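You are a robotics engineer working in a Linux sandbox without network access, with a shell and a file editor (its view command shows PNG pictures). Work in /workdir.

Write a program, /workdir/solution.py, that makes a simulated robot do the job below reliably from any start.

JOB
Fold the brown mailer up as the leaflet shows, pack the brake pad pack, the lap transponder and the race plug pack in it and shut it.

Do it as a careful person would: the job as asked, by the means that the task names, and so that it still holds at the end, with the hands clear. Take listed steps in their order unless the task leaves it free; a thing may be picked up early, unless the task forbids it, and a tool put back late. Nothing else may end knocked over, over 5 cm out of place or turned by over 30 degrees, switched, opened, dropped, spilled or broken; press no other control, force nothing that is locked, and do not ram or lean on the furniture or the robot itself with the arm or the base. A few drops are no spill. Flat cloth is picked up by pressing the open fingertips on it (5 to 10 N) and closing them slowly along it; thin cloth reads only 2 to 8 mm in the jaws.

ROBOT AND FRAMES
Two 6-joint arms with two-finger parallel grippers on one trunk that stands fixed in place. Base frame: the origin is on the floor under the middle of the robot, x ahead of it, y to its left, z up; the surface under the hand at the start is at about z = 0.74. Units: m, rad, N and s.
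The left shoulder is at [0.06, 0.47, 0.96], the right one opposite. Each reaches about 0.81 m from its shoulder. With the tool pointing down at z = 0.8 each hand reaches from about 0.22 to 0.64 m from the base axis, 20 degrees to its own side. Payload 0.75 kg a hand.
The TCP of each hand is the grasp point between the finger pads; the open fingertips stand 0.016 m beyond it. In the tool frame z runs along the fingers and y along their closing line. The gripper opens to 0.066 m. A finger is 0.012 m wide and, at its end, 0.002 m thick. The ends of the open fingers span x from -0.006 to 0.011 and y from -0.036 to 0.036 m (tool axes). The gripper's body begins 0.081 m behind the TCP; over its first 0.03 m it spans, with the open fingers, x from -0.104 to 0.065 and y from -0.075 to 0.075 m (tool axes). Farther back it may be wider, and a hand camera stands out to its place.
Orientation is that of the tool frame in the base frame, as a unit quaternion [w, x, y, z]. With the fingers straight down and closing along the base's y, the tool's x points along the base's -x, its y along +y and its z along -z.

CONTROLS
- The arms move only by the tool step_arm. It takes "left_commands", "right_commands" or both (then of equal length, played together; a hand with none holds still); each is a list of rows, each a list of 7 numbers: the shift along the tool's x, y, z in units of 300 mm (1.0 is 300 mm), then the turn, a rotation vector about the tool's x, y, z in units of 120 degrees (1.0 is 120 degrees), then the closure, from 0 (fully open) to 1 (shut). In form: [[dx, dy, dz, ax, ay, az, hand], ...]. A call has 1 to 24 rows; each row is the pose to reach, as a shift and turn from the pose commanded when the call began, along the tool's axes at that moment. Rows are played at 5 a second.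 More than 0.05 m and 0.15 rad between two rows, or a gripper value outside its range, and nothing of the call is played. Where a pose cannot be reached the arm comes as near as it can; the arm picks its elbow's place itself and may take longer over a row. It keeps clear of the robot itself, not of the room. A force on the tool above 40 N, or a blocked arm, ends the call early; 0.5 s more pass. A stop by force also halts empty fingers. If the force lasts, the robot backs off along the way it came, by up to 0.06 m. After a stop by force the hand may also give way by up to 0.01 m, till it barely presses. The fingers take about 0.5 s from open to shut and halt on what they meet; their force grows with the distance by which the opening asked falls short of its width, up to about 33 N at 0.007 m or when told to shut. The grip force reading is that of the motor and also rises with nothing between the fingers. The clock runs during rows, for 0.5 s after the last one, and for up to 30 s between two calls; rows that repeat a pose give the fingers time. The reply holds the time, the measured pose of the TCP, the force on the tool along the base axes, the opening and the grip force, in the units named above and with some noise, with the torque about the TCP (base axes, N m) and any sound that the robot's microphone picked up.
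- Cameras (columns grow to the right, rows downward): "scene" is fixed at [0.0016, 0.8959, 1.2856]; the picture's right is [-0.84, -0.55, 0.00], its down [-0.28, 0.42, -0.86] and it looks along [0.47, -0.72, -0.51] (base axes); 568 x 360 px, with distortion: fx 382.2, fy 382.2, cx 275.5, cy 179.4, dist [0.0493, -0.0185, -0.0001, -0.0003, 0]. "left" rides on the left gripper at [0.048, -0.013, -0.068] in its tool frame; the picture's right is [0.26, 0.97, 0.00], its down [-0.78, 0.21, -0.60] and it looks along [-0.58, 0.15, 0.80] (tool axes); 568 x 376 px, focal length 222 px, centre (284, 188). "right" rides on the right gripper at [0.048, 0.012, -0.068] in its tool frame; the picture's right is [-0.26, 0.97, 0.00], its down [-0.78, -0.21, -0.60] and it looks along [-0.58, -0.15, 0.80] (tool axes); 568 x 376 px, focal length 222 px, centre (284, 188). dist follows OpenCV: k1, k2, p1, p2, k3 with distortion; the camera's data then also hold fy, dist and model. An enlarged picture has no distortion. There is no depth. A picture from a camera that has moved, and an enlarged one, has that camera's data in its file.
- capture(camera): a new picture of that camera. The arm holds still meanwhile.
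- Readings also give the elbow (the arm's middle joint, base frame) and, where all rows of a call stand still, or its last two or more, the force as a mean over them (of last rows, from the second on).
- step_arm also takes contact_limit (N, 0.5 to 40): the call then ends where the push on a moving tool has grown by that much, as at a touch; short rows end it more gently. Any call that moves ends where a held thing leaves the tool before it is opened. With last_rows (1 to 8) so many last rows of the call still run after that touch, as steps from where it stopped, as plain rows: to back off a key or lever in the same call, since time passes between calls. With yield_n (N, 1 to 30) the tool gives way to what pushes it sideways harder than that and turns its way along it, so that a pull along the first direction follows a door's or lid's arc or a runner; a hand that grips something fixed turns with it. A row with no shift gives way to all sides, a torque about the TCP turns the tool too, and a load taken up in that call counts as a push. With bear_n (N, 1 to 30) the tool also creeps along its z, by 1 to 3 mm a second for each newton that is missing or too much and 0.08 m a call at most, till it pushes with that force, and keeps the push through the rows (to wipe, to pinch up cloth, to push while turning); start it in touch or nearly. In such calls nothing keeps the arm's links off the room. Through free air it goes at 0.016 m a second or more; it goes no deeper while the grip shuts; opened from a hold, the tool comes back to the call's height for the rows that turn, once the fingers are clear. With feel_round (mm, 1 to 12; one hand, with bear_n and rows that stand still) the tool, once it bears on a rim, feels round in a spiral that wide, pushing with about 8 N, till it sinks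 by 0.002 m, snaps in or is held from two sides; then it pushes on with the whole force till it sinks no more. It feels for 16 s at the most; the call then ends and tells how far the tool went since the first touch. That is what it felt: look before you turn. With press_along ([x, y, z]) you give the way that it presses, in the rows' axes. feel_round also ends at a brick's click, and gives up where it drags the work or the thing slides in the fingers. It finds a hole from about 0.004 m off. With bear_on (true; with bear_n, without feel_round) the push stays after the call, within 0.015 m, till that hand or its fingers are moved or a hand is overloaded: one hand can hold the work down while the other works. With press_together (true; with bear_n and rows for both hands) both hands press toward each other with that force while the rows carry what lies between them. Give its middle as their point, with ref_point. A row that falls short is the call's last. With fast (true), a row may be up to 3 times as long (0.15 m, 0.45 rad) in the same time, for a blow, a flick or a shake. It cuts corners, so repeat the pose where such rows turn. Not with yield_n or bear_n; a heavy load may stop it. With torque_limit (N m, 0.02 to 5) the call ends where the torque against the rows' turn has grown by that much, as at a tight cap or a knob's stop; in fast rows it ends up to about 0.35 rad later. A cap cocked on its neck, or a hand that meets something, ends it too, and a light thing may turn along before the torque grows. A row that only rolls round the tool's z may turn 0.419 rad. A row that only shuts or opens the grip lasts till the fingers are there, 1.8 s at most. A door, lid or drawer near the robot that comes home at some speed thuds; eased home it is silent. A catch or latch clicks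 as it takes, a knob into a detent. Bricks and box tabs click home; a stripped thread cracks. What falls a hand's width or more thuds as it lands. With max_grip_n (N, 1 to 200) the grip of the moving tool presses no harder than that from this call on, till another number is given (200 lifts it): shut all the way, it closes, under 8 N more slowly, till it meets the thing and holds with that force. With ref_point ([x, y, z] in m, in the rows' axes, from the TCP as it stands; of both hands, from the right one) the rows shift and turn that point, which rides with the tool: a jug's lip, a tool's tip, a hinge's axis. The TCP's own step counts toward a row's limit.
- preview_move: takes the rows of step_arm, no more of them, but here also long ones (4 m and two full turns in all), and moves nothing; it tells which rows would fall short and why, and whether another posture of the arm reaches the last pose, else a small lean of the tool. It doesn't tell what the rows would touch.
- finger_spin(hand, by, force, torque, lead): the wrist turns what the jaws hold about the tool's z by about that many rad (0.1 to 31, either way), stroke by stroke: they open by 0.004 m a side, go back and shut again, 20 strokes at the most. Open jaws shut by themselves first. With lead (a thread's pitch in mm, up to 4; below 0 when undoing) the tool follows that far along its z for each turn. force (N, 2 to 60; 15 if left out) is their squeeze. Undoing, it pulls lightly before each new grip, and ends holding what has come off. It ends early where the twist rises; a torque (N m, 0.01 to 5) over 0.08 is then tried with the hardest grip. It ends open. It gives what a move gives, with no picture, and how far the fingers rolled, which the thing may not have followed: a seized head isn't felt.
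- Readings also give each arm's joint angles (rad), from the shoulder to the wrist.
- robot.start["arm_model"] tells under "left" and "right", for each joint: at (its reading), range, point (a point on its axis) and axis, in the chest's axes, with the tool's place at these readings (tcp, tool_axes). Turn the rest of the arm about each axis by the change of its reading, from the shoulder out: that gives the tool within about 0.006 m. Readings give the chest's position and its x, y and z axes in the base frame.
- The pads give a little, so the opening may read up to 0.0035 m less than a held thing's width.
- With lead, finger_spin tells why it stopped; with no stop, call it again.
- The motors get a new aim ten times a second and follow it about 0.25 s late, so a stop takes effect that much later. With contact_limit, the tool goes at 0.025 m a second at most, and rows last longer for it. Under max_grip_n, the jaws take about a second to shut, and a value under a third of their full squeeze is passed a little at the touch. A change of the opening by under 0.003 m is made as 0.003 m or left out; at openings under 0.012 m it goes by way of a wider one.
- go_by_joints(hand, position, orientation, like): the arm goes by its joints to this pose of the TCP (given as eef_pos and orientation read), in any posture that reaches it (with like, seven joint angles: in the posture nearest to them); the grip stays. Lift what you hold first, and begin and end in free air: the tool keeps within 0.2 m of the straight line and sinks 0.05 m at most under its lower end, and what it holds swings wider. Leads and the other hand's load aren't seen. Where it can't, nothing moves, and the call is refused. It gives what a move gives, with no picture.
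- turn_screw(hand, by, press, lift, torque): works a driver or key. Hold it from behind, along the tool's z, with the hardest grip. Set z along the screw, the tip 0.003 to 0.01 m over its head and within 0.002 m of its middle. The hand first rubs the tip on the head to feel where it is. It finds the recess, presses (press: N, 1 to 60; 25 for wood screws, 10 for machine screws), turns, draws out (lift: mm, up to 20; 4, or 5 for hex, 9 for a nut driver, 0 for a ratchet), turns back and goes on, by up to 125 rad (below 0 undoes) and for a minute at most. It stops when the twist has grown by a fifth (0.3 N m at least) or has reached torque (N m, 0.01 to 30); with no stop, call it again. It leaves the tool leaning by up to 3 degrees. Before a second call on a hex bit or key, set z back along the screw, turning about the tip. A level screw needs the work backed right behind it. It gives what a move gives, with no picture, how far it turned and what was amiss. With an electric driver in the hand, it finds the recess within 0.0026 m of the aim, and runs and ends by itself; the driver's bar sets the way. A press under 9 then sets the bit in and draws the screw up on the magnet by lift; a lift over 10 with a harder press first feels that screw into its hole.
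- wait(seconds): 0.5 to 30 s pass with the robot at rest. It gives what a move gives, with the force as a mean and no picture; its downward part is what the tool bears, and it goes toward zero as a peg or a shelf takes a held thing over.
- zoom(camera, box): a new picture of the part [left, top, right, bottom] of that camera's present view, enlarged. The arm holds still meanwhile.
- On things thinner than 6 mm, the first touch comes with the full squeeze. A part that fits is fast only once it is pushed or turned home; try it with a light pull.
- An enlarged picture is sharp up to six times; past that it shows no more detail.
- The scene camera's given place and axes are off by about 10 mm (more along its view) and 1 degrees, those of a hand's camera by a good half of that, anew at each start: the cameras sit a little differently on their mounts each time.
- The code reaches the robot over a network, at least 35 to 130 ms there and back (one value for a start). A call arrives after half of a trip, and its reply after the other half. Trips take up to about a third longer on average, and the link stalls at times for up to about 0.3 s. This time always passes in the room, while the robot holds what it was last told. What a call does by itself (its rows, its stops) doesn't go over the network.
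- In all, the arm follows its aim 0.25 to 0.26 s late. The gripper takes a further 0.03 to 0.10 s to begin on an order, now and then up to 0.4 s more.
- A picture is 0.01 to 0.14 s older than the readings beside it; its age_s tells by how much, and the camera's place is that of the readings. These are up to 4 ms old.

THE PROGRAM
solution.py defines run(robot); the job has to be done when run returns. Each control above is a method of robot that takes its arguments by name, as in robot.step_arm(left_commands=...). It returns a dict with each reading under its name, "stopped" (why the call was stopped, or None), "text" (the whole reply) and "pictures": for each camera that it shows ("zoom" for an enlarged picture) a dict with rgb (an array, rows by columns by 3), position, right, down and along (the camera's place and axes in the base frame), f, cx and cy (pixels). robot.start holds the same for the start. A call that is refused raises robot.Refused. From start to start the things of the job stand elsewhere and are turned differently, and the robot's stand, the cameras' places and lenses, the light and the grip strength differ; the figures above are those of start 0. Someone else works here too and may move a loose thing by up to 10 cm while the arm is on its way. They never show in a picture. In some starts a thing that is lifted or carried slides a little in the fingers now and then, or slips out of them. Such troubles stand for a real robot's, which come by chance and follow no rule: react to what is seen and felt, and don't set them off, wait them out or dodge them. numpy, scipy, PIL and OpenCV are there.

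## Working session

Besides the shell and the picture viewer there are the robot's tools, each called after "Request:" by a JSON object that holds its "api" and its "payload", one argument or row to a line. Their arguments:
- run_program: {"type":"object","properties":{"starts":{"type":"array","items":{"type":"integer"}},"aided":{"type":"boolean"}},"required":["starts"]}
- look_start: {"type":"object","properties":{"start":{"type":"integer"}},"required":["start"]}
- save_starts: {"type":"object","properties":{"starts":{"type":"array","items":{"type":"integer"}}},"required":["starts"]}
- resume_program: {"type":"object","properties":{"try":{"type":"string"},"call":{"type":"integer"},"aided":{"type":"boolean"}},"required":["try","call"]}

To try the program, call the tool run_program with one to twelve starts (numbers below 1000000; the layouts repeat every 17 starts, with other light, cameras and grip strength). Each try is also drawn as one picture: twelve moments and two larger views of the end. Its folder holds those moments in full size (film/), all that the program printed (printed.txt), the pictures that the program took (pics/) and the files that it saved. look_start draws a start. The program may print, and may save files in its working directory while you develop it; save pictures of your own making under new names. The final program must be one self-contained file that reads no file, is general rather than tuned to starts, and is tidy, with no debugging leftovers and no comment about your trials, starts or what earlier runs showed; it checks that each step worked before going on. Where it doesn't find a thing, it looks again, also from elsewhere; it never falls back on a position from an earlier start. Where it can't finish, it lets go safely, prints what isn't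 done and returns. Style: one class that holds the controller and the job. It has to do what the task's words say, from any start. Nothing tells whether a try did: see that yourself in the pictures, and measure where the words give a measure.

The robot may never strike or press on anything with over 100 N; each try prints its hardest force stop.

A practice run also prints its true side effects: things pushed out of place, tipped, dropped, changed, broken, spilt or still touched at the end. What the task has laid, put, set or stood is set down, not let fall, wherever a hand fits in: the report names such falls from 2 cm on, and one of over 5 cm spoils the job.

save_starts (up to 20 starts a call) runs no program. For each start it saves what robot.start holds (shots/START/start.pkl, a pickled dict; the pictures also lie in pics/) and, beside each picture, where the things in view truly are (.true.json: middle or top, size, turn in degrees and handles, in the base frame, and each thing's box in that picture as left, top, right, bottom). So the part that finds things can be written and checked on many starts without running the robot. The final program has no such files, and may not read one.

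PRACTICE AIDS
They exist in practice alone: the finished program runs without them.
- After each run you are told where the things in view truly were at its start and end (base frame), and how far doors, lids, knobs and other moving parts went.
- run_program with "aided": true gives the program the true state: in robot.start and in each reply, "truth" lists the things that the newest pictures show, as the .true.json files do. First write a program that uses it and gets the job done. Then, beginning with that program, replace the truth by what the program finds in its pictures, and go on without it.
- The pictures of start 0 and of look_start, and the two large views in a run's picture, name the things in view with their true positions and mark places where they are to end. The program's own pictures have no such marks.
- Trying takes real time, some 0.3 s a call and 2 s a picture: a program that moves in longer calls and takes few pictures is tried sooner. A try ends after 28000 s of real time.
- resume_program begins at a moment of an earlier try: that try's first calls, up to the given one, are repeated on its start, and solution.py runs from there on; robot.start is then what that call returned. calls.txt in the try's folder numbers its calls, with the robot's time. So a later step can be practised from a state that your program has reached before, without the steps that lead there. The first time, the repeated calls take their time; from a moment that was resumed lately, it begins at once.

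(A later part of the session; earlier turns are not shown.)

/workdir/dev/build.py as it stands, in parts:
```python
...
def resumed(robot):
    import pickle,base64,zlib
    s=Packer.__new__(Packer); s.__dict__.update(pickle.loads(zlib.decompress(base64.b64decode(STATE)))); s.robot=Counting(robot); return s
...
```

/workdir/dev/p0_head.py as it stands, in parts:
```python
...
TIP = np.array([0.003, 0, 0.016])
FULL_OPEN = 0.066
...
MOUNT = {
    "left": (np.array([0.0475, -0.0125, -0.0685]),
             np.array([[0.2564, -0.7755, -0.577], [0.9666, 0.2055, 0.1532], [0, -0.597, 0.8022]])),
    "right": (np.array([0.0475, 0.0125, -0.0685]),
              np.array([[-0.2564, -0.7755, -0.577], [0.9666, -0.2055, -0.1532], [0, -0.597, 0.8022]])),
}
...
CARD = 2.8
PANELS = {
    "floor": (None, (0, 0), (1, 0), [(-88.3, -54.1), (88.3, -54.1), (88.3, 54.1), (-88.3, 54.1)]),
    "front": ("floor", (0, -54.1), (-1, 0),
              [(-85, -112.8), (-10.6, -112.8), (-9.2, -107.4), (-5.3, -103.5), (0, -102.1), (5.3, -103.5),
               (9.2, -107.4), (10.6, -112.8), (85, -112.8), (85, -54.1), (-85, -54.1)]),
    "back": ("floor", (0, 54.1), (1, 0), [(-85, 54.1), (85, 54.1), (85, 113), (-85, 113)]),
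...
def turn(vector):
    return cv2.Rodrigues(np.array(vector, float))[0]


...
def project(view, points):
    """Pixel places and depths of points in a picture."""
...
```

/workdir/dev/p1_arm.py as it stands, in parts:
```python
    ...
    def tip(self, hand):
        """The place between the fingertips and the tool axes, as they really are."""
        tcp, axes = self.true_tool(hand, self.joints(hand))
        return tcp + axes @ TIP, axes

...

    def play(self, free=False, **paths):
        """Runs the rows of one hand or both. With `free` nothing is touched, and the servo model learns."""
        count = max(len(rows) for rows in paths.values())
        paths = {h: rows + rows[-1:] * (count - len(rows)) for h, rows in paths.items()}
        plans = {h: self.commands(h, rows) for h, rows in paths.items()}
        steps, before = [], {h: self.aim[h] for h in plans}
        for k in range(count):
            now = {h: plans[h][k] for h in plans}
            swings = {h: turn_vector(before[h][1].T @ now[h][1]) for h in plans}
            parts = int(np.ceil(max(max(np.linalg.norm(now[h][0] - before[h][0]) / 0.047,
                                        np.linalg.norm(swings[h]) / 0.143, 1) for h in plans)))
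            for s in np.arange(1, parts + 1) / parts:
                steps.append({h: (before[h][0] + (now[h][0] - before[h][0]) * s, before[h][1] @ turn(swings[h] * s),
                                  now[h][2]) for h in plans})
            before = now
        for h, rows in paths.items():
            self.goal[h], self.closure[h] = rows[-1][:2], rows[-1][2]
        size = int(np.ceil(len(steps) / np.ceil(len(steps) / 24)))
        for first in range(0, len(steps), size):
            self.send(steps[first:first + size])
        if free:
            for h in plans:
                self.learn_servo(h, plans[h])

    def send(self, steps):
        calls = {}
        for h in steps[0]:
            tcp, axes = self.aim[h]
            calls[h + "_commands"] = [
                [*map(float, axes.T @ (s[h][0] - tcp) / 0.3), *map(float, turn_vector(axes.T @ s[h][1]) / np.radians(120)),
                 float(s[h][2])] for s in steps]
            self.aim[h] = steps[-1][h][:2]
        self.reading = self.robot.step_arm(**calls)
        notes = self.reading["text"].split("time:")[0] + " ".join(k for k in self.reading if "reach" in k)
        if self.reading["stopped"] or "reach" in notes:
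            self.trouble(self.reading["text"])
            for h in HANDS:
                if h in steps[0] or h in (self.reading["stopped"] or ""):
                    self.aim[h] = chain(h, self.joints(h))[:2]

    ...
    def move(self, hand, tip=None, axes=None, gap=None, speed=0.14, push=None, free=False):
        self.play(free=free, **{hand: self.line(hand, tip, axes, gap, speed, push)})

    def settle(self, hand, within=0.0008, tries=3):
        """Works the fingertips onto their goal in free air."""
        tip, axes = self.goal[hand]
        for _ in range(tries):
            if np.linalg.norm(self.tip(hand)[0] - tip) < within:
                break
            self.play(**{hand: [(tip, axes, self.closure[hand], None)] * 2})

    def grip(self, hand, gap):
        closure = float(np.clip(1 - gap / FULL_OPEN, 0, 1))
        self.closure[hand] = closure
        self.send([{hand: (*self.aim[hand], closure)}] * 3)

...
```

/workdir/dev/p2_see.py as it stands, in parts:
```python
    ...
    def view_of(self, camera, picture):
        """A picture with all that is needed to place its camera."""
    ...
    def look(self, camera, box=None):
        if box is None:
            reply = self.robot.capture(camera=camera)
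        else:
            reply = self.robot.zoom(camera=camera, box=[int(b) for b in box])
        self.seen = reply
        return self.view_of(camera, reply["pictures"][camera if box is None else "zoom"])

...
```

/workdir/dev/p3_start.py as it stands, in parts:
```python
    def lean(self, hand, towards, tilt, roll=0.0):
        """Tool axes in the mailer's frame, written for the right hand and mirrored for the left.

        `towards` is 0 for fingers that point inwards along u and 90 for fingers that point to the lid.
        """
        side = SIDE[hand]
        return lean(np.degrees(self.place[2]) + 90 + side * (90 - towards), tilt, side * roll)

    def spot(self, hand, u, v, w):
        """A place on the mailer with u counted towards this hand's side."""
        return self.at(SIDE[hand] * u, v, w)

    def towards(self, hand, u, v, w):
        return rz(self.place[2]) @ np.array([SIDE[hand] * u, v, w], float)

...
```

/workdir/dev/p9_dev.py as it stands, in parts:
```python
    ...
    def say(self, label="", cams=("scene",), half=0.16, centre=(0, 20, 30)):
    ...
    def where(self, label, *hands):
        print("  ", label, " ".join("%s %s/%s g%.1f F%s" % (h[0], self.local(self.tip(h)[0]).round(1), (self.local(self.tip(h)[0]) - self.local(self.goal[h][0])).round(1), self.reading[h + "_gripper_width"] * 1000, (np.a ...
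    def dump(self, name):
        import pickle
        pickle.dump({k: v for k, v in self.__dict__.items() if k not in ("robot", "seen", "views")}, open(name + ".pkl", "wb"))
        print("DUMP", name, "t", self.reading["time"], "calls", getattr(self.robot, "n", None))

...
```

```bash
cd /workdir && cat dev/p3_start.py dev/p9_dev.py dev/build.py dev/lib.py dev/pics.py dev/e3.py
```

```text
    def lean(self, hand, towards, tilt, roll=0.0):
        """Tool axes in the mailer's frame, written for the right hand and mirrored for the left.

        `towards` is 0 for fingers that point inwards along u and 90 for fingers that point to the lid.
        """
        side = SIDE[hand]
        return lean(np.degrees(self.place[2]) + 90 + side * (90 - towards), tilt, side * roll)

    def spot(self, hand, u, v, w):
        """A place on the mailer with u counted towards this hand's side."""
        return self.at(SIDE[hand] * u, v, w)

    def towards(self, hand, u, v, w):
        return rz(self.place[2]) @ np.array([SIDE[hand] * u, v, w], float)

    def survey(self):
        start = self.robot.start["pictures"]
        self.scene0 = start["scene"]
        self.views = [self.view_of(c, start[c]) for c in ("scene", *HANDS)]
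        for view in self.views[1:]:
            self.find_mount(view)
            self.posed(view)
        score, self.place = self.find_blank(self.views)
        self.calibrate(self.views, self.views[1:])
        for h in HANDS:
            self.jump(h, [0.3, -SIDE[h] * 0.2, 0.97], lean(SIDE[h] * 50, 10))
        fingers = []
        for k, (x, y, z, az, tilt, roll) in enumerate(((0.30, 0.12, 0.92, 50, 5, 0), (0.27, 0.12, 0.84, 20, 20, 0), (0.36, 0.12, 0.85, 90, 35, 90),
                                          (0.36, 0.17, 0.83, 90, 30, 0), (0.47, 0.15, 0.86, 100, 20, 0), (0.36, 0.15, 0.88, 60, 10, 70))):
            self.play(free=True, **{h: self.line(h, [x, -SIDE[h] * y, z], lean(SIDE[h] * az, tilt, SIDE[h] * roll)) for h in HANDS})
            self.where("cal", *HANDS)
            self.views += [self.look(h) for h in HANDS]
            if k == 2:
                fingers = [self.look(h, [164, 105, 404, 264]) for h in HANDS]
        print([(a, round(b, 2)) for a, b in self.calibrate(self.views, fingers)])
        print(self.place, self.error, self.servo)

    # dev helpers
    def trouble(self, text):
        print("TROUBLE", " | ".join(l for l in text.split("\n") if not l.startswith(("left_", "right_", "chest", "left joints", "right joints"))))
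    def truth(self, reply=None):
        reply = self.seen if reply is None else reply
        return {t["name"].replace("brown mailer ", ""): t for t in reply.get("truth") or []}
    def say(self, label="", cams=("scene",), half=0.16, centre=(0, 20, 30)):
        d = {}
        for c in cams:
            if c == "scene":
                v = self.view_of("scene", self.scene0)
                px, z = project(v, self.at(*centre)); h = half * v["f"] / z / 1.5
                H, W = v["image"].shape[:2]
                self.look("scene", [max(px[0] - 1.58 * h, 0), max(px[1] - h, 0), min(px[0] + 1.58 * h, W), min(px[1] + h, H)])
            else:
                self.look(c)
            d.update(self.truth())
        s = " ".join("%s=%.0f" % ("".join(w[0] for w in n.split()).upper() if " " in n else n, t["now"]) for n, t in sorted(d.items()) if "now" in t and abs(t["now"]) > .6)
        m = d.get("brown mailer")
        if m: s += " | M %s %s t%s" % (self.local(np.array(m["centre"])).round(0), round(m["yaw"] - np.degrees(self.place[2]), 1), m["tilt"])
        print("[%s t=%.0f]" % (label, self.reading["time"]), s, "|", " ".join("%s %s/%s" % (h[0], self.local(self.tip(h)[0]).round(1), (self.local(self.tip(h)[0]) - self.local(self.goal[h][0])).round(1)) for h in HANDS if self.tip(h)[0][2] < .9))
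        return d
    def where(self, label, *hands):
        print("  ", label, " ".join("%s %s/%s g%.1f F%s" % (h[0], self.local(self.tip(h)[0]).round(1), (self.local(self.tip(h)[0]) - self.local(self.goal[h][0])).round(1), self.reading[h + "_gripper_width"] * 1000, (np.array(self.reading[h + "_force"]) @ rz(self.place[2])).round(0)) for h in hands), *[k for k in self.reading if not k.startswith(("left", "right", "chest", "time", "stopped", "text", "pictures", "truth"))])
    def dump(self, name):
        import pickle
        pickle.dump({k: v for k, v in self.__dict__.items() if k not in ("robot", "seen", "views")}, open(name + ".pkl", "wb"))
        print("DUMP", name, "t", self.reading["time"], "calls", getattr(self.robot, "n", None))

class Counting:
    def __init__(self, robot, n=0):
        self.r, self.n, self.start, self.Refused = robot, n, robot.start, robot.Refused
    def __getattr__(self, name):
        def call(**kw):
            self.n += 1
            return getattr(self.r, name)(**kw)
        return call
np.set_printoptions(precision=4, suppress=True, linewidth=200)
"""build.py exp.py [state.pkl] -> solution.py (dev build)"""
import sys,glob,pickle,base64,zlib
src=''.join(open(f).read() for f in sorted(glob.glob('/workdir/dev/p[0-9]_*.py')))
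if len(sys.argv)>2:
    st=pickle.load(open(sys.argv[2],'rb'))
    st['reading']={k:v for k,v in st['reading'].items() if k!='pictures'}
    if 'scene0' in st:
        import numpy as np
        st['scene0']=dict(st['scene0'],rgb=np.zeros_like(st['scene0']['rgb']))
    src+='\nSTATE=%r\n'%base64.b64encode(zlib.compress(pickle.dumps(st)))
    src+='''
def resumed(robot):
    import pickle,base64,zlib
    s=Packer.__new__(Packer); s.__dict__.update(pickle.loads(zlib.decompress(base64.b64decode(STATE)))); s.robot=Counting(robot); return s
'''
if len(sys.argv)>1: src+='\n'+open(sys.argv[1]).read()
open('/workdir/solution.py','w').write(src)
import glob,pickle,json
exec(''.join(open(f).read() for f in sorted(glob.glob('/workdir/dev/p[0-9]_*.py'))))
class Fake:
    Refused=Exception
    def __init__(s,start): s.start=start
def shot(n): return pickle.load(open(f'/workdir/shots/{n}/start.pkl','rb'))
def true0(n):
    d={}
    for c in ['scene','left','right']:
        for t in json.load(open(f'/workdir/shots/{n}/pics/000_{c}.true.json'))['things']: d[t['name']]=t
    return d
def save(f,im): cv2.imwrite(f,np.ascontiguousarray(np.clip(im,0,255).astype('u1')[...,::-1]))
def tile(ims,n):
    h=max(i.shape[0] for i in ims);w=max(i.shape[1] for i in ims); W=np.zeros((h*((len(ims)+n-1)//n),w*n,3),'u1')
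    for k,i in enumerate(ims): W[k//n*h:k//n*h+i.shape[0],k%n*w:k%n*w+i.shape[1]]=np.clip(i,0,255)
    return W
"""pics.py run first count cols [scale] : montage of the run's pictures (negative first counts from the end)"""
import sys,glob,cv2,numpy as np
run=glob.glob('/workdir/runs/%03d_*'%int(sys.argv[1]))[0]; fs=sorted(glob.glob(run+'/pics/*.png'),key=lambda f:int(f.split('/')[-1].split('_')[0]))
if len(sys.argv)>6: fs=[f for f in fs if any(k in f for k in sys.argv[6].split(','))]
a=int(sys.argv[2]); n=int(sys.argv[3]); c=int(sys.argv[4]); sc=float(sys.argv[5]) if len(sys.argv)>5 else 1
fs=fs[a:][:n]; ims=[cv2.resize(cv2.imread(f),None,fx=sc,fy=sc,interpolation=cv2.INTER_AREA) for f in fs]
h=max(i.shape[0] for i in ims);w=max(i.shape[1] for i in ims); W=np.zeros((h*((len(ims)+c-1)//c),w*c,3),'u1')
for k,(i,f) in enumerate(zip(ims,fs)):
    i=(255*(i/255.)**.8).astype('u1'); cv2.putText(i,f.split('/')[-1][:-4],(3,14),0,.45,(0,255,255),1); W[k//c*h:k//c*h+i.shape[0],k%c*w:k%c*w+i.shape[1]]=i
cv2.imwrite('/tmp/a.png',W)
def run(robot):
    s=resumed(robot)
    L,R='left','right'
    s.move(R,s.spot(R,40,0,20),s.lean(R,20,30,90),gap=0,free=True); s.move(R,s.spot(R,40,0,3),speed=.05)
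    for f in (4,8,12): s.move(R,s.spot(R,40,0,3),push=np.array([0,0,-f])); s.where('press',R)
    tilt,F=55,7
    A=s.lean(L,0,tilt,90); gap=.05; off=A@np.array([0,gap/2+.002,0])
    s.move(L,s.spot(L,222,0,30)-off,A,gap=gap,free=True)
    s.move(L,s.spot(L,216,0,0)-off,speed=.05)
    for f in (1,F/2,F):
        s.move(L,s.spot(L,211,0,0)-off,speed=.03,push=s.towards(L,-f,0,-1)); s.where('in %s'%(s.local(s.tip(L)[0]+off).round(1)),L,R)
    for a in (3,8,14,20,28,36,45):
        c,sn=np.cos(np.radians(a)),np.sin(np.radians(a))
        s.move(L,s.spot(L,150+60*c,0,60*sn)-off,speed=.03,push=s.towards(L,-F*c,0,-F*sn))
        s.where('',L)
        s.say('lift %s'%(s.local(s.tip(L)[0]+off).round(1)),cams=('left',))
    s.move(L,s.spot(L,235,0,45)-off,speed=.05)
    s.say('released',cams=('left',))
    s.robot.wait(seconds=5)
    s.say('5s',cams=('left',))
    s.robot.wait(seconds=20)
    s.say('25s',cams=('left',))
    s.dump('up')
```

View /workdir/start0/pics/000_scene.png

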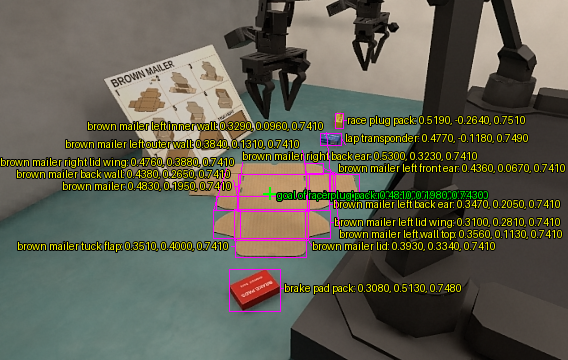

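```bash
cd /workdir && ls runs runs/* | head -80; ls pics; cat shots/5/pics/000_scene.true.json | head -150
```

```text
runs:
002_start1
003_start5
004_start5
005_start5
006_start5
007_start5
008_start5
009_start5

runs/002_start1:
calls.txt
film
film.png
pics
printed.txt
solution.py

runs/003_start5:
calls.txt
film
film.png
pics
printed.txt
solution.py

runs/004_start5:
calls.txt
film
film.png
log.pkl
pics
printed.txt
solution.py

runs/005_start5:
calls.txt
film
film.png
pics
printed.txt
solution.py

runs/006_start5:
calls.txt
film
film.png
log.pkl
pics
printed.txt
solution.py

runs/007_start5:
cal.pkl
calls.txt
film
film.png
pics
printed.txt
solution.py

runs/008_start5:
calls.txt
film
film.png
pics
printed.txt
solution.py

runs/009_start5:
calls.txt
film
film.png
pics
printed.txt
solution.py
up.pkl
{"time_s": 0.0, "things": [{"name": "brown mailer", "centre": [0.361, 0.004, 0.741], "size": [0.176, 0.108, 0.003], "yaw": -90.0, "tilt": 0, "foot_top_z": [0.74, 0.743], "box": [287, 175, 375, 238]}, {"name": "brake pad pack", "centre": [0.498, 0.306, 0.748], "size": [0.075, 0.05, 0.017], "yaw": 74.0, "tilt": 0, "foot_top_z": [0.74, 0.757], "box": [148, 255, 209, 302]}, {"name": "brown mailer inside", "top": [0.365, 0.004, 0.743], "size": [0.132, 0.081], "yaw": -90.0}, {"name": "lap transponder", "centre": [0.56, -0.348, 0.749], "size": [0.058, 0.042, 0.018], "yaw": 84.0, "tilt": 0, "foot_top_z": [0.74, 0.758], "box": [299, 107, 323, 122]}, {"name": "race plug pack", "centre": [0.412, -0.36, 0.751], "size": [0.085, 0.024, 0.022], "yaw": 53.0, "tilt": 0, "foot_top_z": [0.74, 0.762], "box": [351, 114, 384, 131]}, {"name": "brown mailer left outer wall", "centre": [0.362, 0.122, 0.741], "moves": "turns", "axis": [1.0, -0.01, 0.0], "pivot": [0.362, 0.092, 0.741], "now": -0.0,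 "shut_open": [90.0, 0.0], "box": [271, 220, 344, 259]}, {"name": "brown mailer left front ear", "centre": [0.28, 0.113, 0.741], "handles": [[0.284, 0.131, 0.741]], "moves": "turns", "axis": [1.0, -0.01, 0.0], "pivot": [0.278, 0.089, 0.741], "now": -0.0, "shut_open": [90.0, 0.0], "box": [337, 237, 376, 262]}, {"name": "brown mailer front wall", "centre": [0.278, 0.005, 0.741], "moves": "turns", "axis": [0.01, 1.0, 0.0], "pivot": [0.307, 0.004, 0.741], "now": 0.0, "shut_open": [90.0, 0.0], "box": [345, 189, 404, 247]}, {"name": "brown mailer left wall top", "centre": [0.363, 0.155, 0.741], "moves": "turns", "axis": [1.0, -0.01, 0.0], "pivot": [0.363, 0.151, 0.741], "now": 0.0, "shut_open": [90.0, 0.0], "box": [272, 239, 329, 260]}, {"name": "brown mailer left back ear", "centre": [0.444, 0.112, 0.741], "handles": [[0.441, 0.13, 0.741]], "moves": "turns", "axis": [1.0, -0.01, 0.0], "pivot": [0.446, 0.088, 0.741], "now": 0.0, "shut_open": [90.0, 0.0], "box": [255, 211, 287, 234]}, {"name": "brown mailer back wall", "centre": [0.445, 0.003, 0.741], "moves": "turns", "axis": [-0.01, -1.0, 0.0], "pivot": [0.415, 0.004, 0.741], "now": -0.0, "shut_open": [90.0, 0.0], "box": [260, 170, 324, 220]}, {"name": "brown mailer left inner wall", "centre": [0.363, 0.187, 0.741], "handles": [[0.363, 0.208, 0.741]], "moves": "turns", "axis": [1.0, -0.01, 0.0], "pivot": [0.363, 0.158, 0.741], "now": 0.0, "shut_open": [90.0, 0.0], "box": [258, 241, 328, 282]}, {"name": "brown mailer right outer wall", "centre": [0.361, -0.114, 0.741], "moves": "turns", "axis": [-1.0, 0.01, 0.0], "pivot": [0.361, -0.084, 0.741], "now": -0.0, "shut_open": [90.0, 0.0], "box": [325, 163, 384, 189]}, {"name": "brown mailer right front ear", "centre": [0.279, -0.104, 0.741], "handles": [[0.282, -0.122, 0.741]], "moves":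 "turns", "axis": [-1.0, 0.01, 0.0], "pivot": [0.277, -0.08, 0.741], "now": -0.0, "shut_open": [90.0, 0.0], "box": [376, 179, 406, 197]}, {"name": "brown mailer left lid wing", "centre": [0.528, 0.101, 0.741], "handles": [[0.539, 0.122, 0.741]], "moves": "turns", "axis": [1.0, -0.01, 0.0], "pivot": [0.526, 0.08, 0.741], "now": 0.0, "shut_open": [90.0, 0.0], "box": [212, 196, 261, 217]}, {"name": "brown mailer lid", "centre": [0.527, 0.003, 0.741], "moves": "turns", "axis": [-0.01, -1.0, 0.0], "pivot": [0.474, 0.003, 0.741], "now": -0.0, "shut_open": [90.0, 0.0], "box": [215, 161, 297, 210]}]}
```

```bash
cd /workdir && ls runs/002_start1/pics runs/003_start5/pics | head -80; cat runs/009_start5/printed.txt | head -60
```

```text
runs/002_start1/pics:
000_left.json
000_left.png
000_right.json
000_right.png
000_scene.json
000_scene.png
001_zoom.json
001_zoom.png
002_zoom.json
002_zoom.png
003_zoom.json
003_zoom.png
004_zoom.json
004_zoom.png
005_zoom.json
005_zoom.png
006_zoom.json
006_zoom.png
007_zoom.json
007_zoom.png
008_zoom.json
008_zoom.png
009_zoom.json
009_zoom.png
010_zoom.json
010_zoom.png

runs/003_start5/pics:
000_left.json
000_left.png
000_right.json
000_right.png
000_scene.json
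000_scene.png
021_left.json
021_left.png
022_scene.json
022_scene.png
023_zoom.json
023_zoom.png
026_zoom.json
026_zoom.png
029_zoom.json
029_zoom.png
031_zoom.json
031_zoom.png
032_left.json
032_left.png
   press r [40.7  1.2  2.8]/[ 0.7  1.2 -0.2] g0.0 F[-5.  6. -4.]
   press r [41.2  0.8  2.9]/[ 1.2  0.8 -0.1] g0.0 F[-7.  5.  1.]
   press r [41.9  0.3  2.7]/[ 1.9  0.3 -0.3] g0.0 F[-3.  3. 10.]
   in [-212.1    0.9   -0.2] l [-196.6    0.9   21.9]/[-1.1  0.9 -0.2] g49.6 F[-5. -3.  3.] r [42.1  0.2  2.6]/[ 2.1  0.2 -0.4] g0.0 F[-3.  3. 11.]
   in [-209.7   -1.2    0.2] l [-194.2   -1.2   22.3]/[ 1.3 -1.2  0.2] g50.0 F[-3.  5. -0.] r [42.3  0.1  2.6]/[ 2.3  0.1 -0.4] g0.0 F[-1.  2. 11.]
   in [-207.9   -0.6    1.8] l [-192.4   -0.6   23.9]/[ 3.1 -0.6  1.8] g50.7 F[-13.  -3.  -0.] r [43.3  0.   2.9]/[ 3.3  0.  -0.1] g0.0 F[ 1.  2. 12.]
    l [-191.5    0.5   26.3]/[2.9 0.5 1. ] g50.7 F[-9.  4. -9.]
[lift [-207.     0.5    4.1] t=33] LIW=1 LWT=1 | M [ 6. -3.  1.] 0.1 t0 | l [-191.5    0.5   26.3]/[2.9 0.5 1. ] r [43.8 -0.1  2.7]/[ 3.8 -0.1 -0.3]
    l [-190.6    0.9   33. ]/[3.4 0.9 2.5] g50.7 F[-6.  8. -8.]
[lift [-206.     0.9   10.9] t=34] LIW=4 LWT=4 | M [ 6. -3.  1.] 0.1 t0 | l [-190.6    0.9   33. ]/[3.4 0.9 2.5] r [44.  -0.1  2.6]/[ 4.  -0.1 -0.4]
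    l [-189.1    0.    39.3]/[3.6 0.  2.7] g50.3 F[-5.  8. -8.]
[lift [-204.6    0.    17.2] t=35] LIW=7 LOW=1 LWT=7 | M [ 6. -3.  1.] 0.1 t0 | l [-189.1    0.    39.3]/[3.6 0.  2.7] r [44.1 -0.2  2.6]/[ 4.1 -0.2 -0.4]
    l [-187.5    0.    44.4]/[3.4 0.  1.8] g50.3 F[-6.  7. -7.]
[lift [-202.9    0.    22.3] t=36] LIW=9 LOW=1 LWT=9 | M [ 6. -3.  1.] 0.1 t0 | l [-187.5    0.    44.4]/[3.4 0.  1.8] r [44.1 -0.2  2.6]/[ 4.1 -0.2 -0.4]
    l [-184.8    0.    50.4]/[2.7 0.  0.2] g50.3 F[-6.  4. -6.]
[lift [-200.3    0.    28.3] t=37] LIW=12 LOW=1 LWT=12 | M [ 6. -3.  1.] 0.1 t0 | l [-184.8    0.    50.4]/[2.7 0.  0.2] r [44.2 -0.2  2.6]/[ 4.2 -0.2 -0.4]
    l [-181.7   -1.1   56.1]/[ 1.3 -1.1 -1.2] g50.3 F[-6. -0. -5.]
[lift [-197.2   -1.1   34. ] t=38] LIW=15 LOW=2 LWT=15 | M [ 6. -4.  1.] 0.1 t0 | l [-181.7   -1.1   56.1]/[ 1.3 -1.1 -1.2] r [44.1 -0.3  2.6]/[ 4.1 -0.3 -0.4]
    l [-176.4   -1.4   61.9]/[ 0.5 -1.4 -2.6] g50.3 F[-6.  2. -5.]
[lift [-191.9   -1.4   39.8] t=39] LIW=18 LWT=21 | M [ 6. -4.  1.] 0.1 t0 | l [-176.4   -1.4   61.9]/[ 0.5 -1.4 -2.6] r [44.1 -0.3  2.6]/[ 4.1 -0.3 -0.4]
[released t=41] LIW=3 LWT=5 | M [ 6. -4.  1.] 0.1 t0 | l [-219.    -0.4   67.5]/[ 0.6 -0.4  0.4] r [44.1 -0.3  2.6]/[ 4.1 -0.3 -0.4]
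[5s t=41] LIW=3 LWT=5 | M [ 6. -4.  1.] 0.1 t0 | l [-219.    -0.4   67.5]/[ 0.6 -0.4  0.4] r [44.1 -0.3  2.6]/[ 4.1 -0.3 -0.4]
[25s t=41] LIW=3 LWT=5 | M [ 6. -4.  1.] 0.1 t0 | l [-219.    -0.4   67.5]/[ 0.6 -0.4  0.4] r [44.1 -0.3  2.6]/[ 4.1 -0.3 -0.4]
DUMP up t 40.7 calls 30
```

View /workdir/runs/009_start5/film.png

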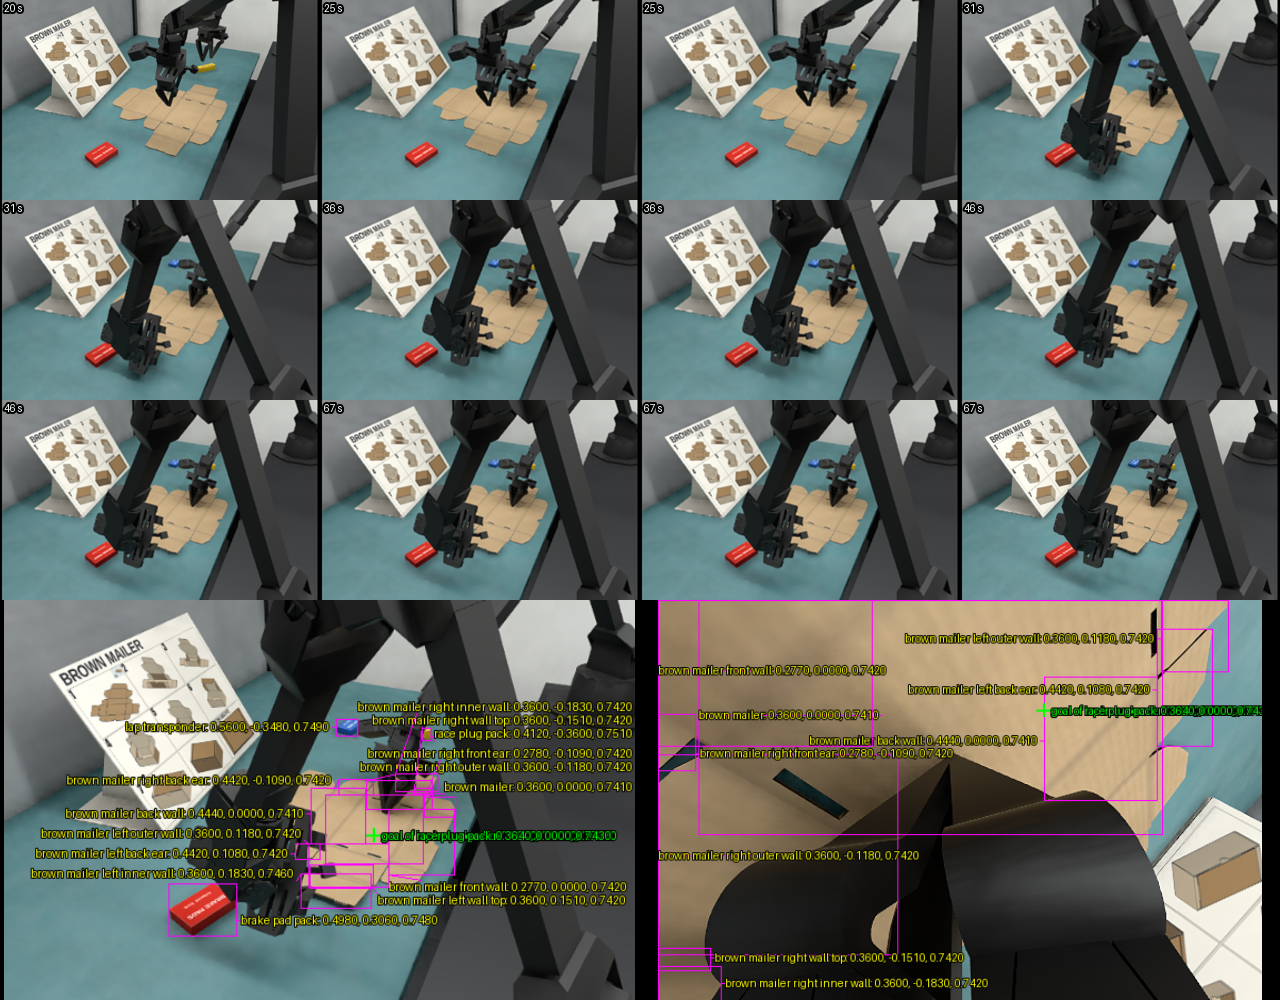

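```bash
cd /workdir && python3 dev/pics.py 2 3 6 2 1
```

```text
(no output)
```

View /tmp/a.png

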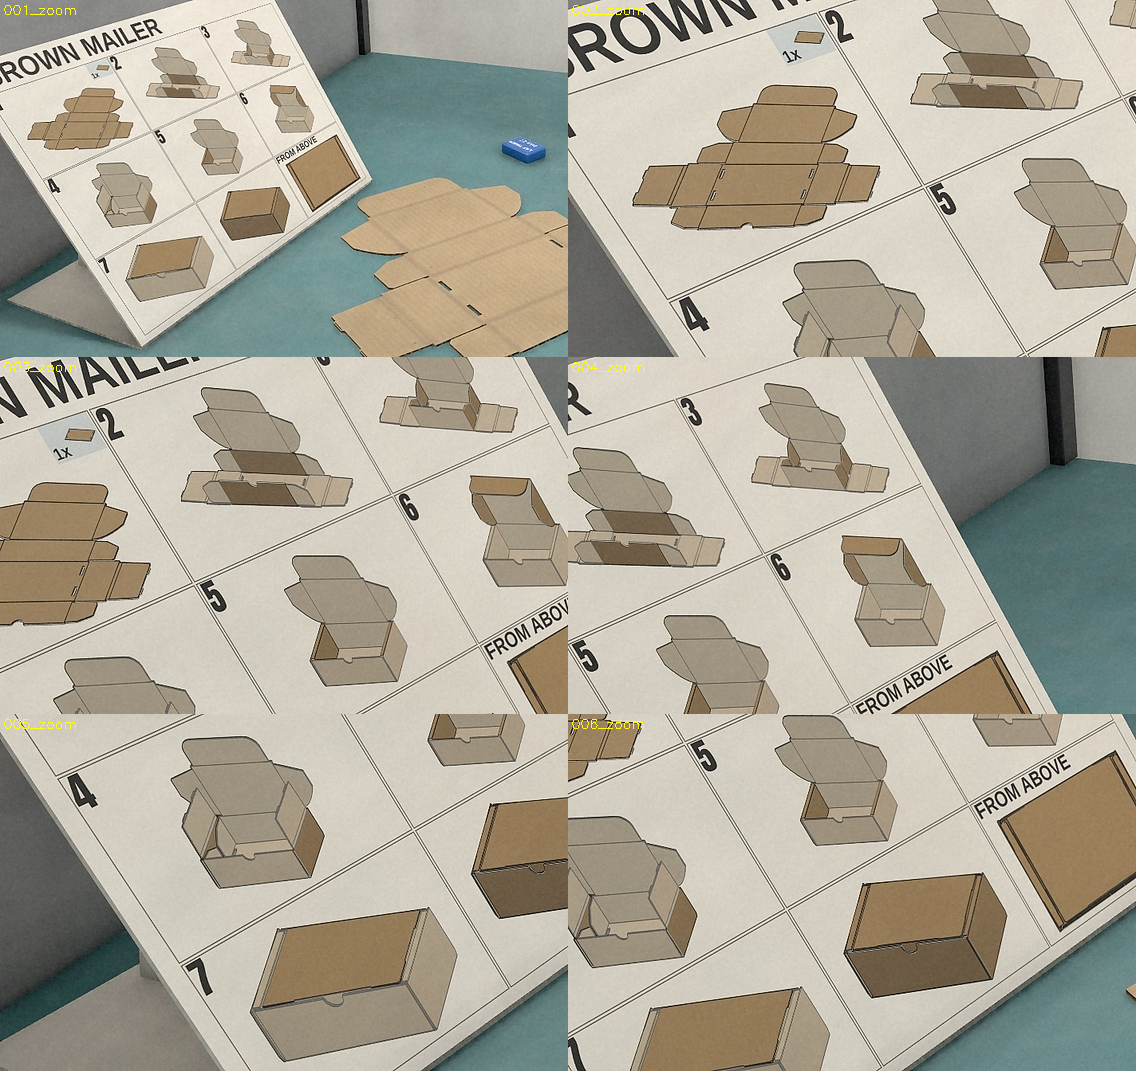

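```bash
cd /workdir && python3 - <<'E'
import re
p=open('dev/p1_arm.py').read()
p=p.replace('def play(self, free=False, **paths):','def play(self, free=False, squeeze=None, **paths):')
p=p.replace('self.send(steps[first:first + size])','self.send(steps[first:first + size], squeeze)')
p=p.replace('''    def send(self, steps):
        calls = {}''','''    def send(self, steps, squeeze=None):
        calls = {} if squeeze is None else {"max_grip_n": float(squeeze)}''')
p=p.replace('''    def grip(self, hand, gap):
        closure = float(np.clip(1 - gap / FULL_OPEN, 0, 1))
        self.closure[hand] = closure
        self.send([{hand: (*self.aim[hand], closure)}] * 3)''','''    def grip(self, hand, gap, squeeze=None, rows=3):
        closure = float(np.clip(1 - gap / FULL_OPEN, 0, 1))
        self.closure[hand] = closure
        self.send([{hand: (*self.aim[hand], closure)}] * rows, squeeze)''')
open('dev/p1_arm.py','w').write(p)
E
cat > dev/e4.py <<'E'
def run(robot):
    s=resumed(robot)
    L,R='left','right'
    D=np.array([0,0,-1.])
    s.move(R,s.spot(R,200,0,150),s.lean(R,0,20,0),gap=.04,free=True)
    # pinch lift of the front wall
    A0=s.lean(L,0,0,0); uax=s.towards(R,1,0,0)
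    A=turn(uax*np.radians(4))@A0   # outer (front) tip lower
    print('y axis',A[:,1].round(2))
    c=s.spot(L,45,-114.5+33,1.0)
    s.move(L,c+[0,0,.025],A,gap=.066,free=True); s.move(L,c+[0,0,.006],speed=.05); s.settle(L)
    s.say('above',cams=('left',))
    for f in (0,4,8,12): s.move(L,c,speed=.03,push=D*f)
    s.where('pressed',L)
    s.grip(L,0,squeeze=4,rows=6); s.where('pinched',L)
    s.say('pinched',cams=('left',))
    pivot=s.spot(L,45,-52,2.8)
    for a in (6,12,20,28,36,44):
        T=turn(-uax*np.radians(a))
        s.move(L,pivot+T@(c-pivot),T@A,speed=.03,push=D*12); s.where('a%d'%a,L)
        s.say('a%d'%a,cams=('left',))
    s.grip(L,.066,squeeze=200)
    s.say('opened',cams=('left',))
    s.move(L,s.goal[L][0]+s.towards(L,0,-.006,.01),speed=.04)
    s.move(L,s.goal[L][0]+[0,0,.06])
    s.say('released',cams=('left','scene'))
    s.dump('up')
E
python3 dev/build.py dev/e4.py runs/007_start5/cal.pkl
```

```text
(no output)
```

Request:
{"api": "resume_program", "payload": {
  "try": "007_start5",
  "call": 23,
  "aided": true
}}

```text
start 5: the program ran to its end; ended at 54 s after 31 calls; force stops 0; side effects: none; picture: runs/010_start5/film.png
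truly, at the start (base frame, m): brown mailer middle [0.361, 0.004, 0.741], turned -90.0 degrees; brake pad pack middle [0.498, 0.306, 0.748], turned 74.0 degrees; brown mailer inside top [0.365, 0.004, 0.743], turned -90.0 degrees; lap transponder middle [0.56, -0.348, 0.749], turned 84.0 degrees; race plug pack middle [0.412, -0.36, 0.751], turned 53.0 degrees; brown mailer left outer wall middle [0.362, 0.122, 0.741], turned to -0.0 degrees (shut 90.0, open 0.0); brown mailer left front ear middle [0.28, 0.113, 0.741], turned to -0.0 degrees (shut 90.0, open 0.0); brown mailer front wall middle [0.278, 0.005, 0.741], turned to 0.0 degrees (shut 90.0, open 0.0); brown mailer left wall top middle [0.363, 0.155, 0.741], turned to 0.0 degrees (shut 90.0, open 0.0); brown mailer left back ear middle [0.444, 0.112, 0.741], turned to 0.0 degrees (shut 90.0, open 0.0); brown mailer back wall middle [0.445, 0.003, 0.741], turned to -0.0 degrees (shut 90.0, open 0.0); brown mailer left inner wall middle [0.363, 0.187, 0.741], turned to 0.0 degrees (shut 90.0, open 0.0); brown mailer right outer wall middle [0.361, -0.114, 0.741], turned to -0.0 degrees (shut 90.0, open 0.0); brown mailer right front ear middle [0.279, -0.104, 0.741], turned to -0.0 degrees (shut 90.0, open 0.0); brown mailer left lid wing middle [0.528, 0.101, 0.741], turned to 0.0 degrees (shut 90.0, open 0.0); brown mailer lid middle [0.527, 0.003, 0.741], turned to -0.0 degrees (shut 90.0, open 0.0)
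truly, at the end (base frame, m): brown mailer middle [0.376, 0.003, 0.742], turned -92.0 degrees; brake pad pack middle [0.498, 0.306, 0.748], turned 74.0 degrees; brown mailer inside top [0.38, 0.003, 0.743], turned -92.0 degrees; lap transponder middle [0.56, -0.348, 0.749], turned 84.0 degrees; race plug pack middle [0.412, -0.36, 0.751], turned 53.0 degrees; brown mailer front wall middle [0.292, 0.006, 0.742], turned to 0.0 degrees (shut 90.0, open 0.0); brown mailer left front ear middle [0.298, 0.115, 0.742], turned to 0.1 degrees (shut 90.0, open 0.0); brown mailer left outer wall middle [0.38, 0.121, 0.742], turned to 0.1 degrees (shut 90.0, open 0.0); brown mailer right inner wall middle [0.369, -0.18, 0.742], turned to 0.0 degrees (shut 90.0, open 0.0); brown mailer left wall top middle [0.381, 0.154, 0.742], turned to -0.0 degrees (shut 90.0, open 0.0); brown mailer right wall top middle [0.37, -0.148, 0.742], turned to 0.0 degrees (shut 90.0, open 0.0); brown mailer right front ear middle [0.289, -0.102, 0.742], turned to 0.1 degrees (shut 90.0, open 0.0); brown mailer right outer wall middle [0.371, -0.115, 0.742], turned to 0.2 degrees (shut 90.0, open 0.0); brown mailer left inner wall middle [0.383, 0.186, 0.742], turned to 0.0 degrees (shut 90.0, open 0.0); brown mailer back wall middle [0.459, 0.0, 0.742], turned to -0.0 degrees (shut 90.0, open 0.0); brown mailer left back ear middle [0.462, 0.109, 0.742], turned to 0.0 degrees (shut 90.0, open 0.0)
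truly, parts that move: brown mailer left outer wall turns from 90 (shut) to 0 (open) degrees: -0 at the start, -0 to 0.1 on the way, 0.1 at the end; brown mailer left front ear turns from 90 (shut) to 0 (open) degrees: -0 at the start, -0 to 0.1 on the way, 0.1 at the end; brown mailer front wall turns from 90 (shut) to 0 (open) degrees: 0 at the start, 0 to 0 on the way, 0 at the end; brown mailer left wall top turns from 90 (shut) to 0 (open) degrees: 0 at the start, 0 to 0 on the way, -0 at the end; brown mailer left back ear turns from 90 (shut) to 0 (open) degrees: 0 at the start, 0 to 0 on the way, 0 at the end; brown mailer back wall turns from 90 (shut) to 0 (open) degrees: -0 at the start, -0 to -0 on the way, -0 at the end; brown mailer left inner wall turns from 90 (shut) to 0 (open) degrees: 0 at the start, 0 to 0 on the way, 0 at the end; brown mailer right outer wall turns from 90 (shut) to 0 (open) degrees: -0 at the start, -0 to 0.2 on the way, 0.2 at the end
y axis [ 1.   -0.    0.07]
[above t=32]  | M [ 2. -3.  1.] 0.1 t0 | l [-45.6 -82.    5.7]/[-0.6 -0.5 -1.3] r [199.4   1.1 153. ]/[-0.6  1.1  3. ]
   pressed l [-44.2 -81.5   1.1]/[ 0.8 -0.   0.1] g65.6 F[-5. -1. 17.]
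   pinched l [-43.6 -88.4   0.5]/[ 1.4 -6.9 -0.5] g51.3 F[-2. -3. 17.]
[pinched t=42]  | M [ 2. -4.  2.] 0.1 t0 | l [-43.6 -88.4   0.5]/[ 1.4 -6.9 -0.5] r [199.4   1.1 153. ]/[-0.6  1.1  3. ]
   a6 l [-44.4 -82.8   2.4]/[ 0.6 -1.3 -1.7] g36.0 F[-2. -3. 12.]
[a6 t=44]  | M [ 2. -6.  2.] 0.1 t0 | l [-44.4 -82.8   2.4]/[ 0.6 -1.3 -1.7] r [199.4   1.2 153.1]/[-0.6  1.2  3.1]
   a12 l [-45.7 -79.3   3.4]/[-0.7  1.9 -3.7] g23.8 F[-4. -5. 10.]
[a12 t=45]  | M [-0. -8.  1.] 0.1 t0 | l [-45.7 -79.3   3.4]/[-0.7  1.9 -3.7] r [199.4   1.2 153.1]/[-0.6  1.2  3.1]
   a20 l [-51.6 -74.9   2.1]/[-6.6  5.5 -9.1] g0.0 F[-6. -5.  7.]
[a20 t=46]  | M [ -3. -12.   2.] -0.9 t0 | l [-51.6 -74.9   2.1]/[-6.6  5.5 -9.1] r [199.4   1.2 153.1]/[-0.6  1.2  3.1]
   a28 l [-53.9 -73.7   2.4]/[ -8.9   5.2 -12.7] g0.0 F[-8. -8.  6.]
[a28 t=47]  | M [ -5. -11.   2.] -0.9 t0 | l [-53.9 -73.7   2.4]/[ -8.9   5.2 -12.7] r [199.4   1.2 153.1]/[-0.6  1.2  3.1]
   a36 l [-57.  -68.7   2.7]/[-12.    8.2 -16. ] g0.0 F[-9. -8.  6.]
[a36 t=48]  | M [-7. -8.  2.] -0.9 t0 | l [-57.  -68.7   2.7]/[-12.    8.2 -16. ] r [199.4   1.2 153.1]/[-0.6  1.2  3.1]
   a44 l [-59.  -65.5   2.7]/[-14.    9.  -19.3] g0.0 F[-10. -10.   6.]
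[a44 t=49]  | M [-9. -5.  2.] -1.9 t0 | l [-59.  -65.5   2.7]/[-14.    9.  -19.3] r [199.4   1.2 153.1]/[-0.6  1.2  3.1]
[opened t=51]  | M [1. 9. 2.] -1.9 t0 | l [-49.6 -74.   21.2]/[-4.6  0.5 -0.8] r [199.6   1.3 153.1]/[-0.4  1.3  3.1]
[released t=53]  | M [ 3. 12.  2.] -1.9 t0 | l [-44.5 -79.9  90.8]/[ 0.5  0.6 -1.2] r [199.6   1.3 153.1]/[-0.4  1.3  3.1]
DUMP up t 53.3 calls 31
```

```bash
cd /workdir && python3 dev/pics.py 10 -11 6 3 .7; ls runs/010_start5/pics | grep png | tr '\n' ' '; tail -32 runs/010_start5/calls.txt | cut -c1-150
```

```text
028_zoom.png 036_left.png 044_left.png 046_left.png 048_left.png 050_left.png 052_left.png 055_left.png 057_left.png 059_left.png 062_left.png 064_zoom.png 23 20.9 s zoom
24 24.7 s step_arm
25 28.5 s step_arm
26 29.5 s step_arm
27 30.5 s step_arm
28 31.4 s step_arm
29 32.4 s step_arm
30 32.5 s capture
31 33.5 s step_arm
32 34.2 s step_arm
33 35.0 s step_arm
34 35.8 s step_arm
35 42.4 s step_arm
36 42.4 s capture
37 44.2 s step_arm
38 44.3 s capture
39 45.0 s step_arm
40 45.1 s capture
41 46.2 s step_arm
42 46.3 s capture
43 47.3 s step_arm
44 47.4 s capture
45 48.4 s step_arm
46 48.4 s capture
47 49.4 s step_arm
48 49.5 s capture
49 51.1 s step_arm
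50 51.2 s capture
51 52.2 s step_arm
52 53.3 s step_arm
53 53.4 s capture
54 53.5 s zoom
```

View /tmp/a.png

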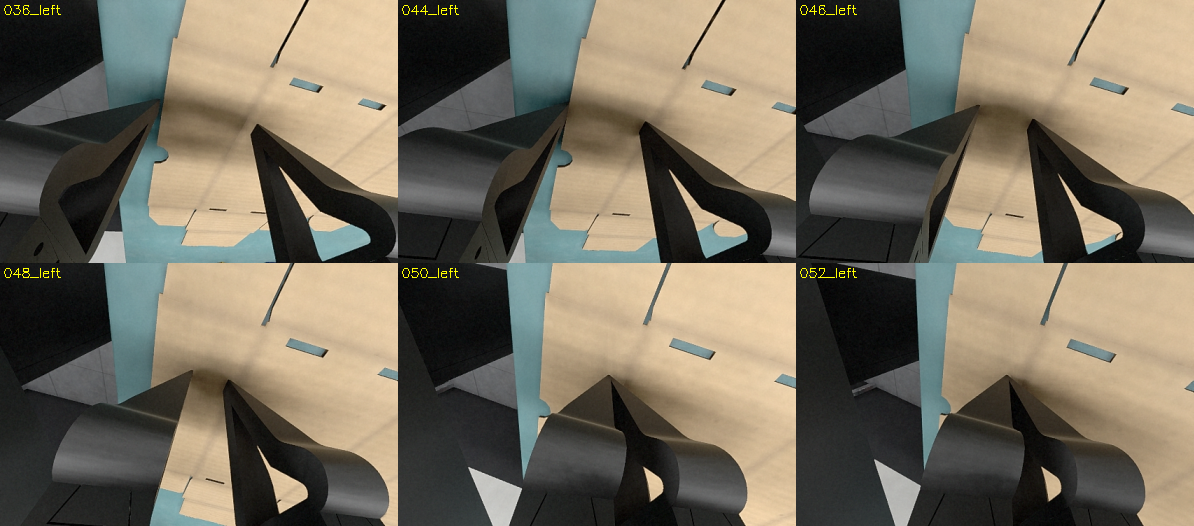

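```bash
cd /workdir && cat > dev/geo.py <<'E'
# dev only: hand and box geometry for clearance checks and drawings
from scipy.spatial import ConvexHull
def boxpts(x,y,z): return np.array([(a,b,c) for a in x for b in y for c in z],float)
def hand_parts(hand,gap):
    g=gap*500; P={}
    for s,n in ((-1,'f-'),(1,'f+')):
        P[n]=np.vstack([boxpts((-2.5,7.5),(s*g,s*(g+2)),(16,)),boxpts((-19,22),(s*(g+5),s*(g+26)),(-35,)),boxpts((-19,22),(s*(g+7),s*(g+28)),(-60,))])
        P[n+'c']=boxpts((-20,22),(s*(g+2),s*(g+40)),(-60,-85))
    P['rail']=boxpts((-28,32),(-53,53),(-81,-115))
    P['crank']=boxpts((-20,20),(-max(g+42,53),max(g+42,53)),(-81,-111))
    P['house']=np.vstack([boxpts((-104,-60),(-23,23),(-81,-125)),boxpts((-25,),(-23,23),(-105,-135))])
    c=MOUNT[hand][0]*1000
    P['cam']=np.vstack([boxpts((30,65),(c[1]-17,c[1]+17),(-64,-100))])
    P['wrist']=boxpts((-35,40),(-32,32),(-115,-225))
    return {k:v/1000 for k,v in P.items()}
def panel_frames(angles):
    F={}
    for n,(par,pt,ax,_) in PANELS.items():
        if par is None: F[n]=(np.zeros(3),np.eye(3)); continue
        o,R=F[par]; p=np.array([*pt,CARD/2]); T=turn(np.array([*ax,0])*np.radians(angles.get(n,0)))
        F[n]=(o+R@(p-T@p),R@T)
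    return F
def draw_hand(im,view,hand,tip,axes,gap,col=(0,255,0)):
    for n,p in hand_parts(hand,gap).items():
        px=project(view,tip+(p-TIP)@axes.T)[0]
        cv2.polylines(im,[cv2.convexHull(px.astype(np.int32))],True,col,1)
E
cat > dev/e5.py <<'E'
exec(open('/workdir/dev/geo.py').read()) if False else None
def run(robot):
    s=resumed(robot)
    L,R='left','right'
    s.move(R,s.spot(R,200,0,150),s.lean(R,0,20,0),gap=.04,free=True)
    import pickle; out=[]
    for roll,gap in ((-35,.066),(55,.066),(55,0),(145,0),(100,0)):
        s.move(L,s.spot(L,150,0,120),s.lean(L,0,25,roll),gap=gap,free=True)
        s.grip(L,gap)
        v=s.view_of('scene',s.scene0); tip,A=s.tip(L)
        px,z=project(v,tip-A[:,2]*.11); h=.14*v['f']/z
        v=s.look('scene',[max(px[0]-1.3*h,0),max(px[1]-h,0),px[0]+1.3*h,px[1]+h])
        out.append((v,tip,A,gap))
    pickle.dump(out,open('h.pkl','wb'))
E
python3 dev/build.py dev/e5.py runs/007_start5/cal.pkl
```

```text
(no output)
```

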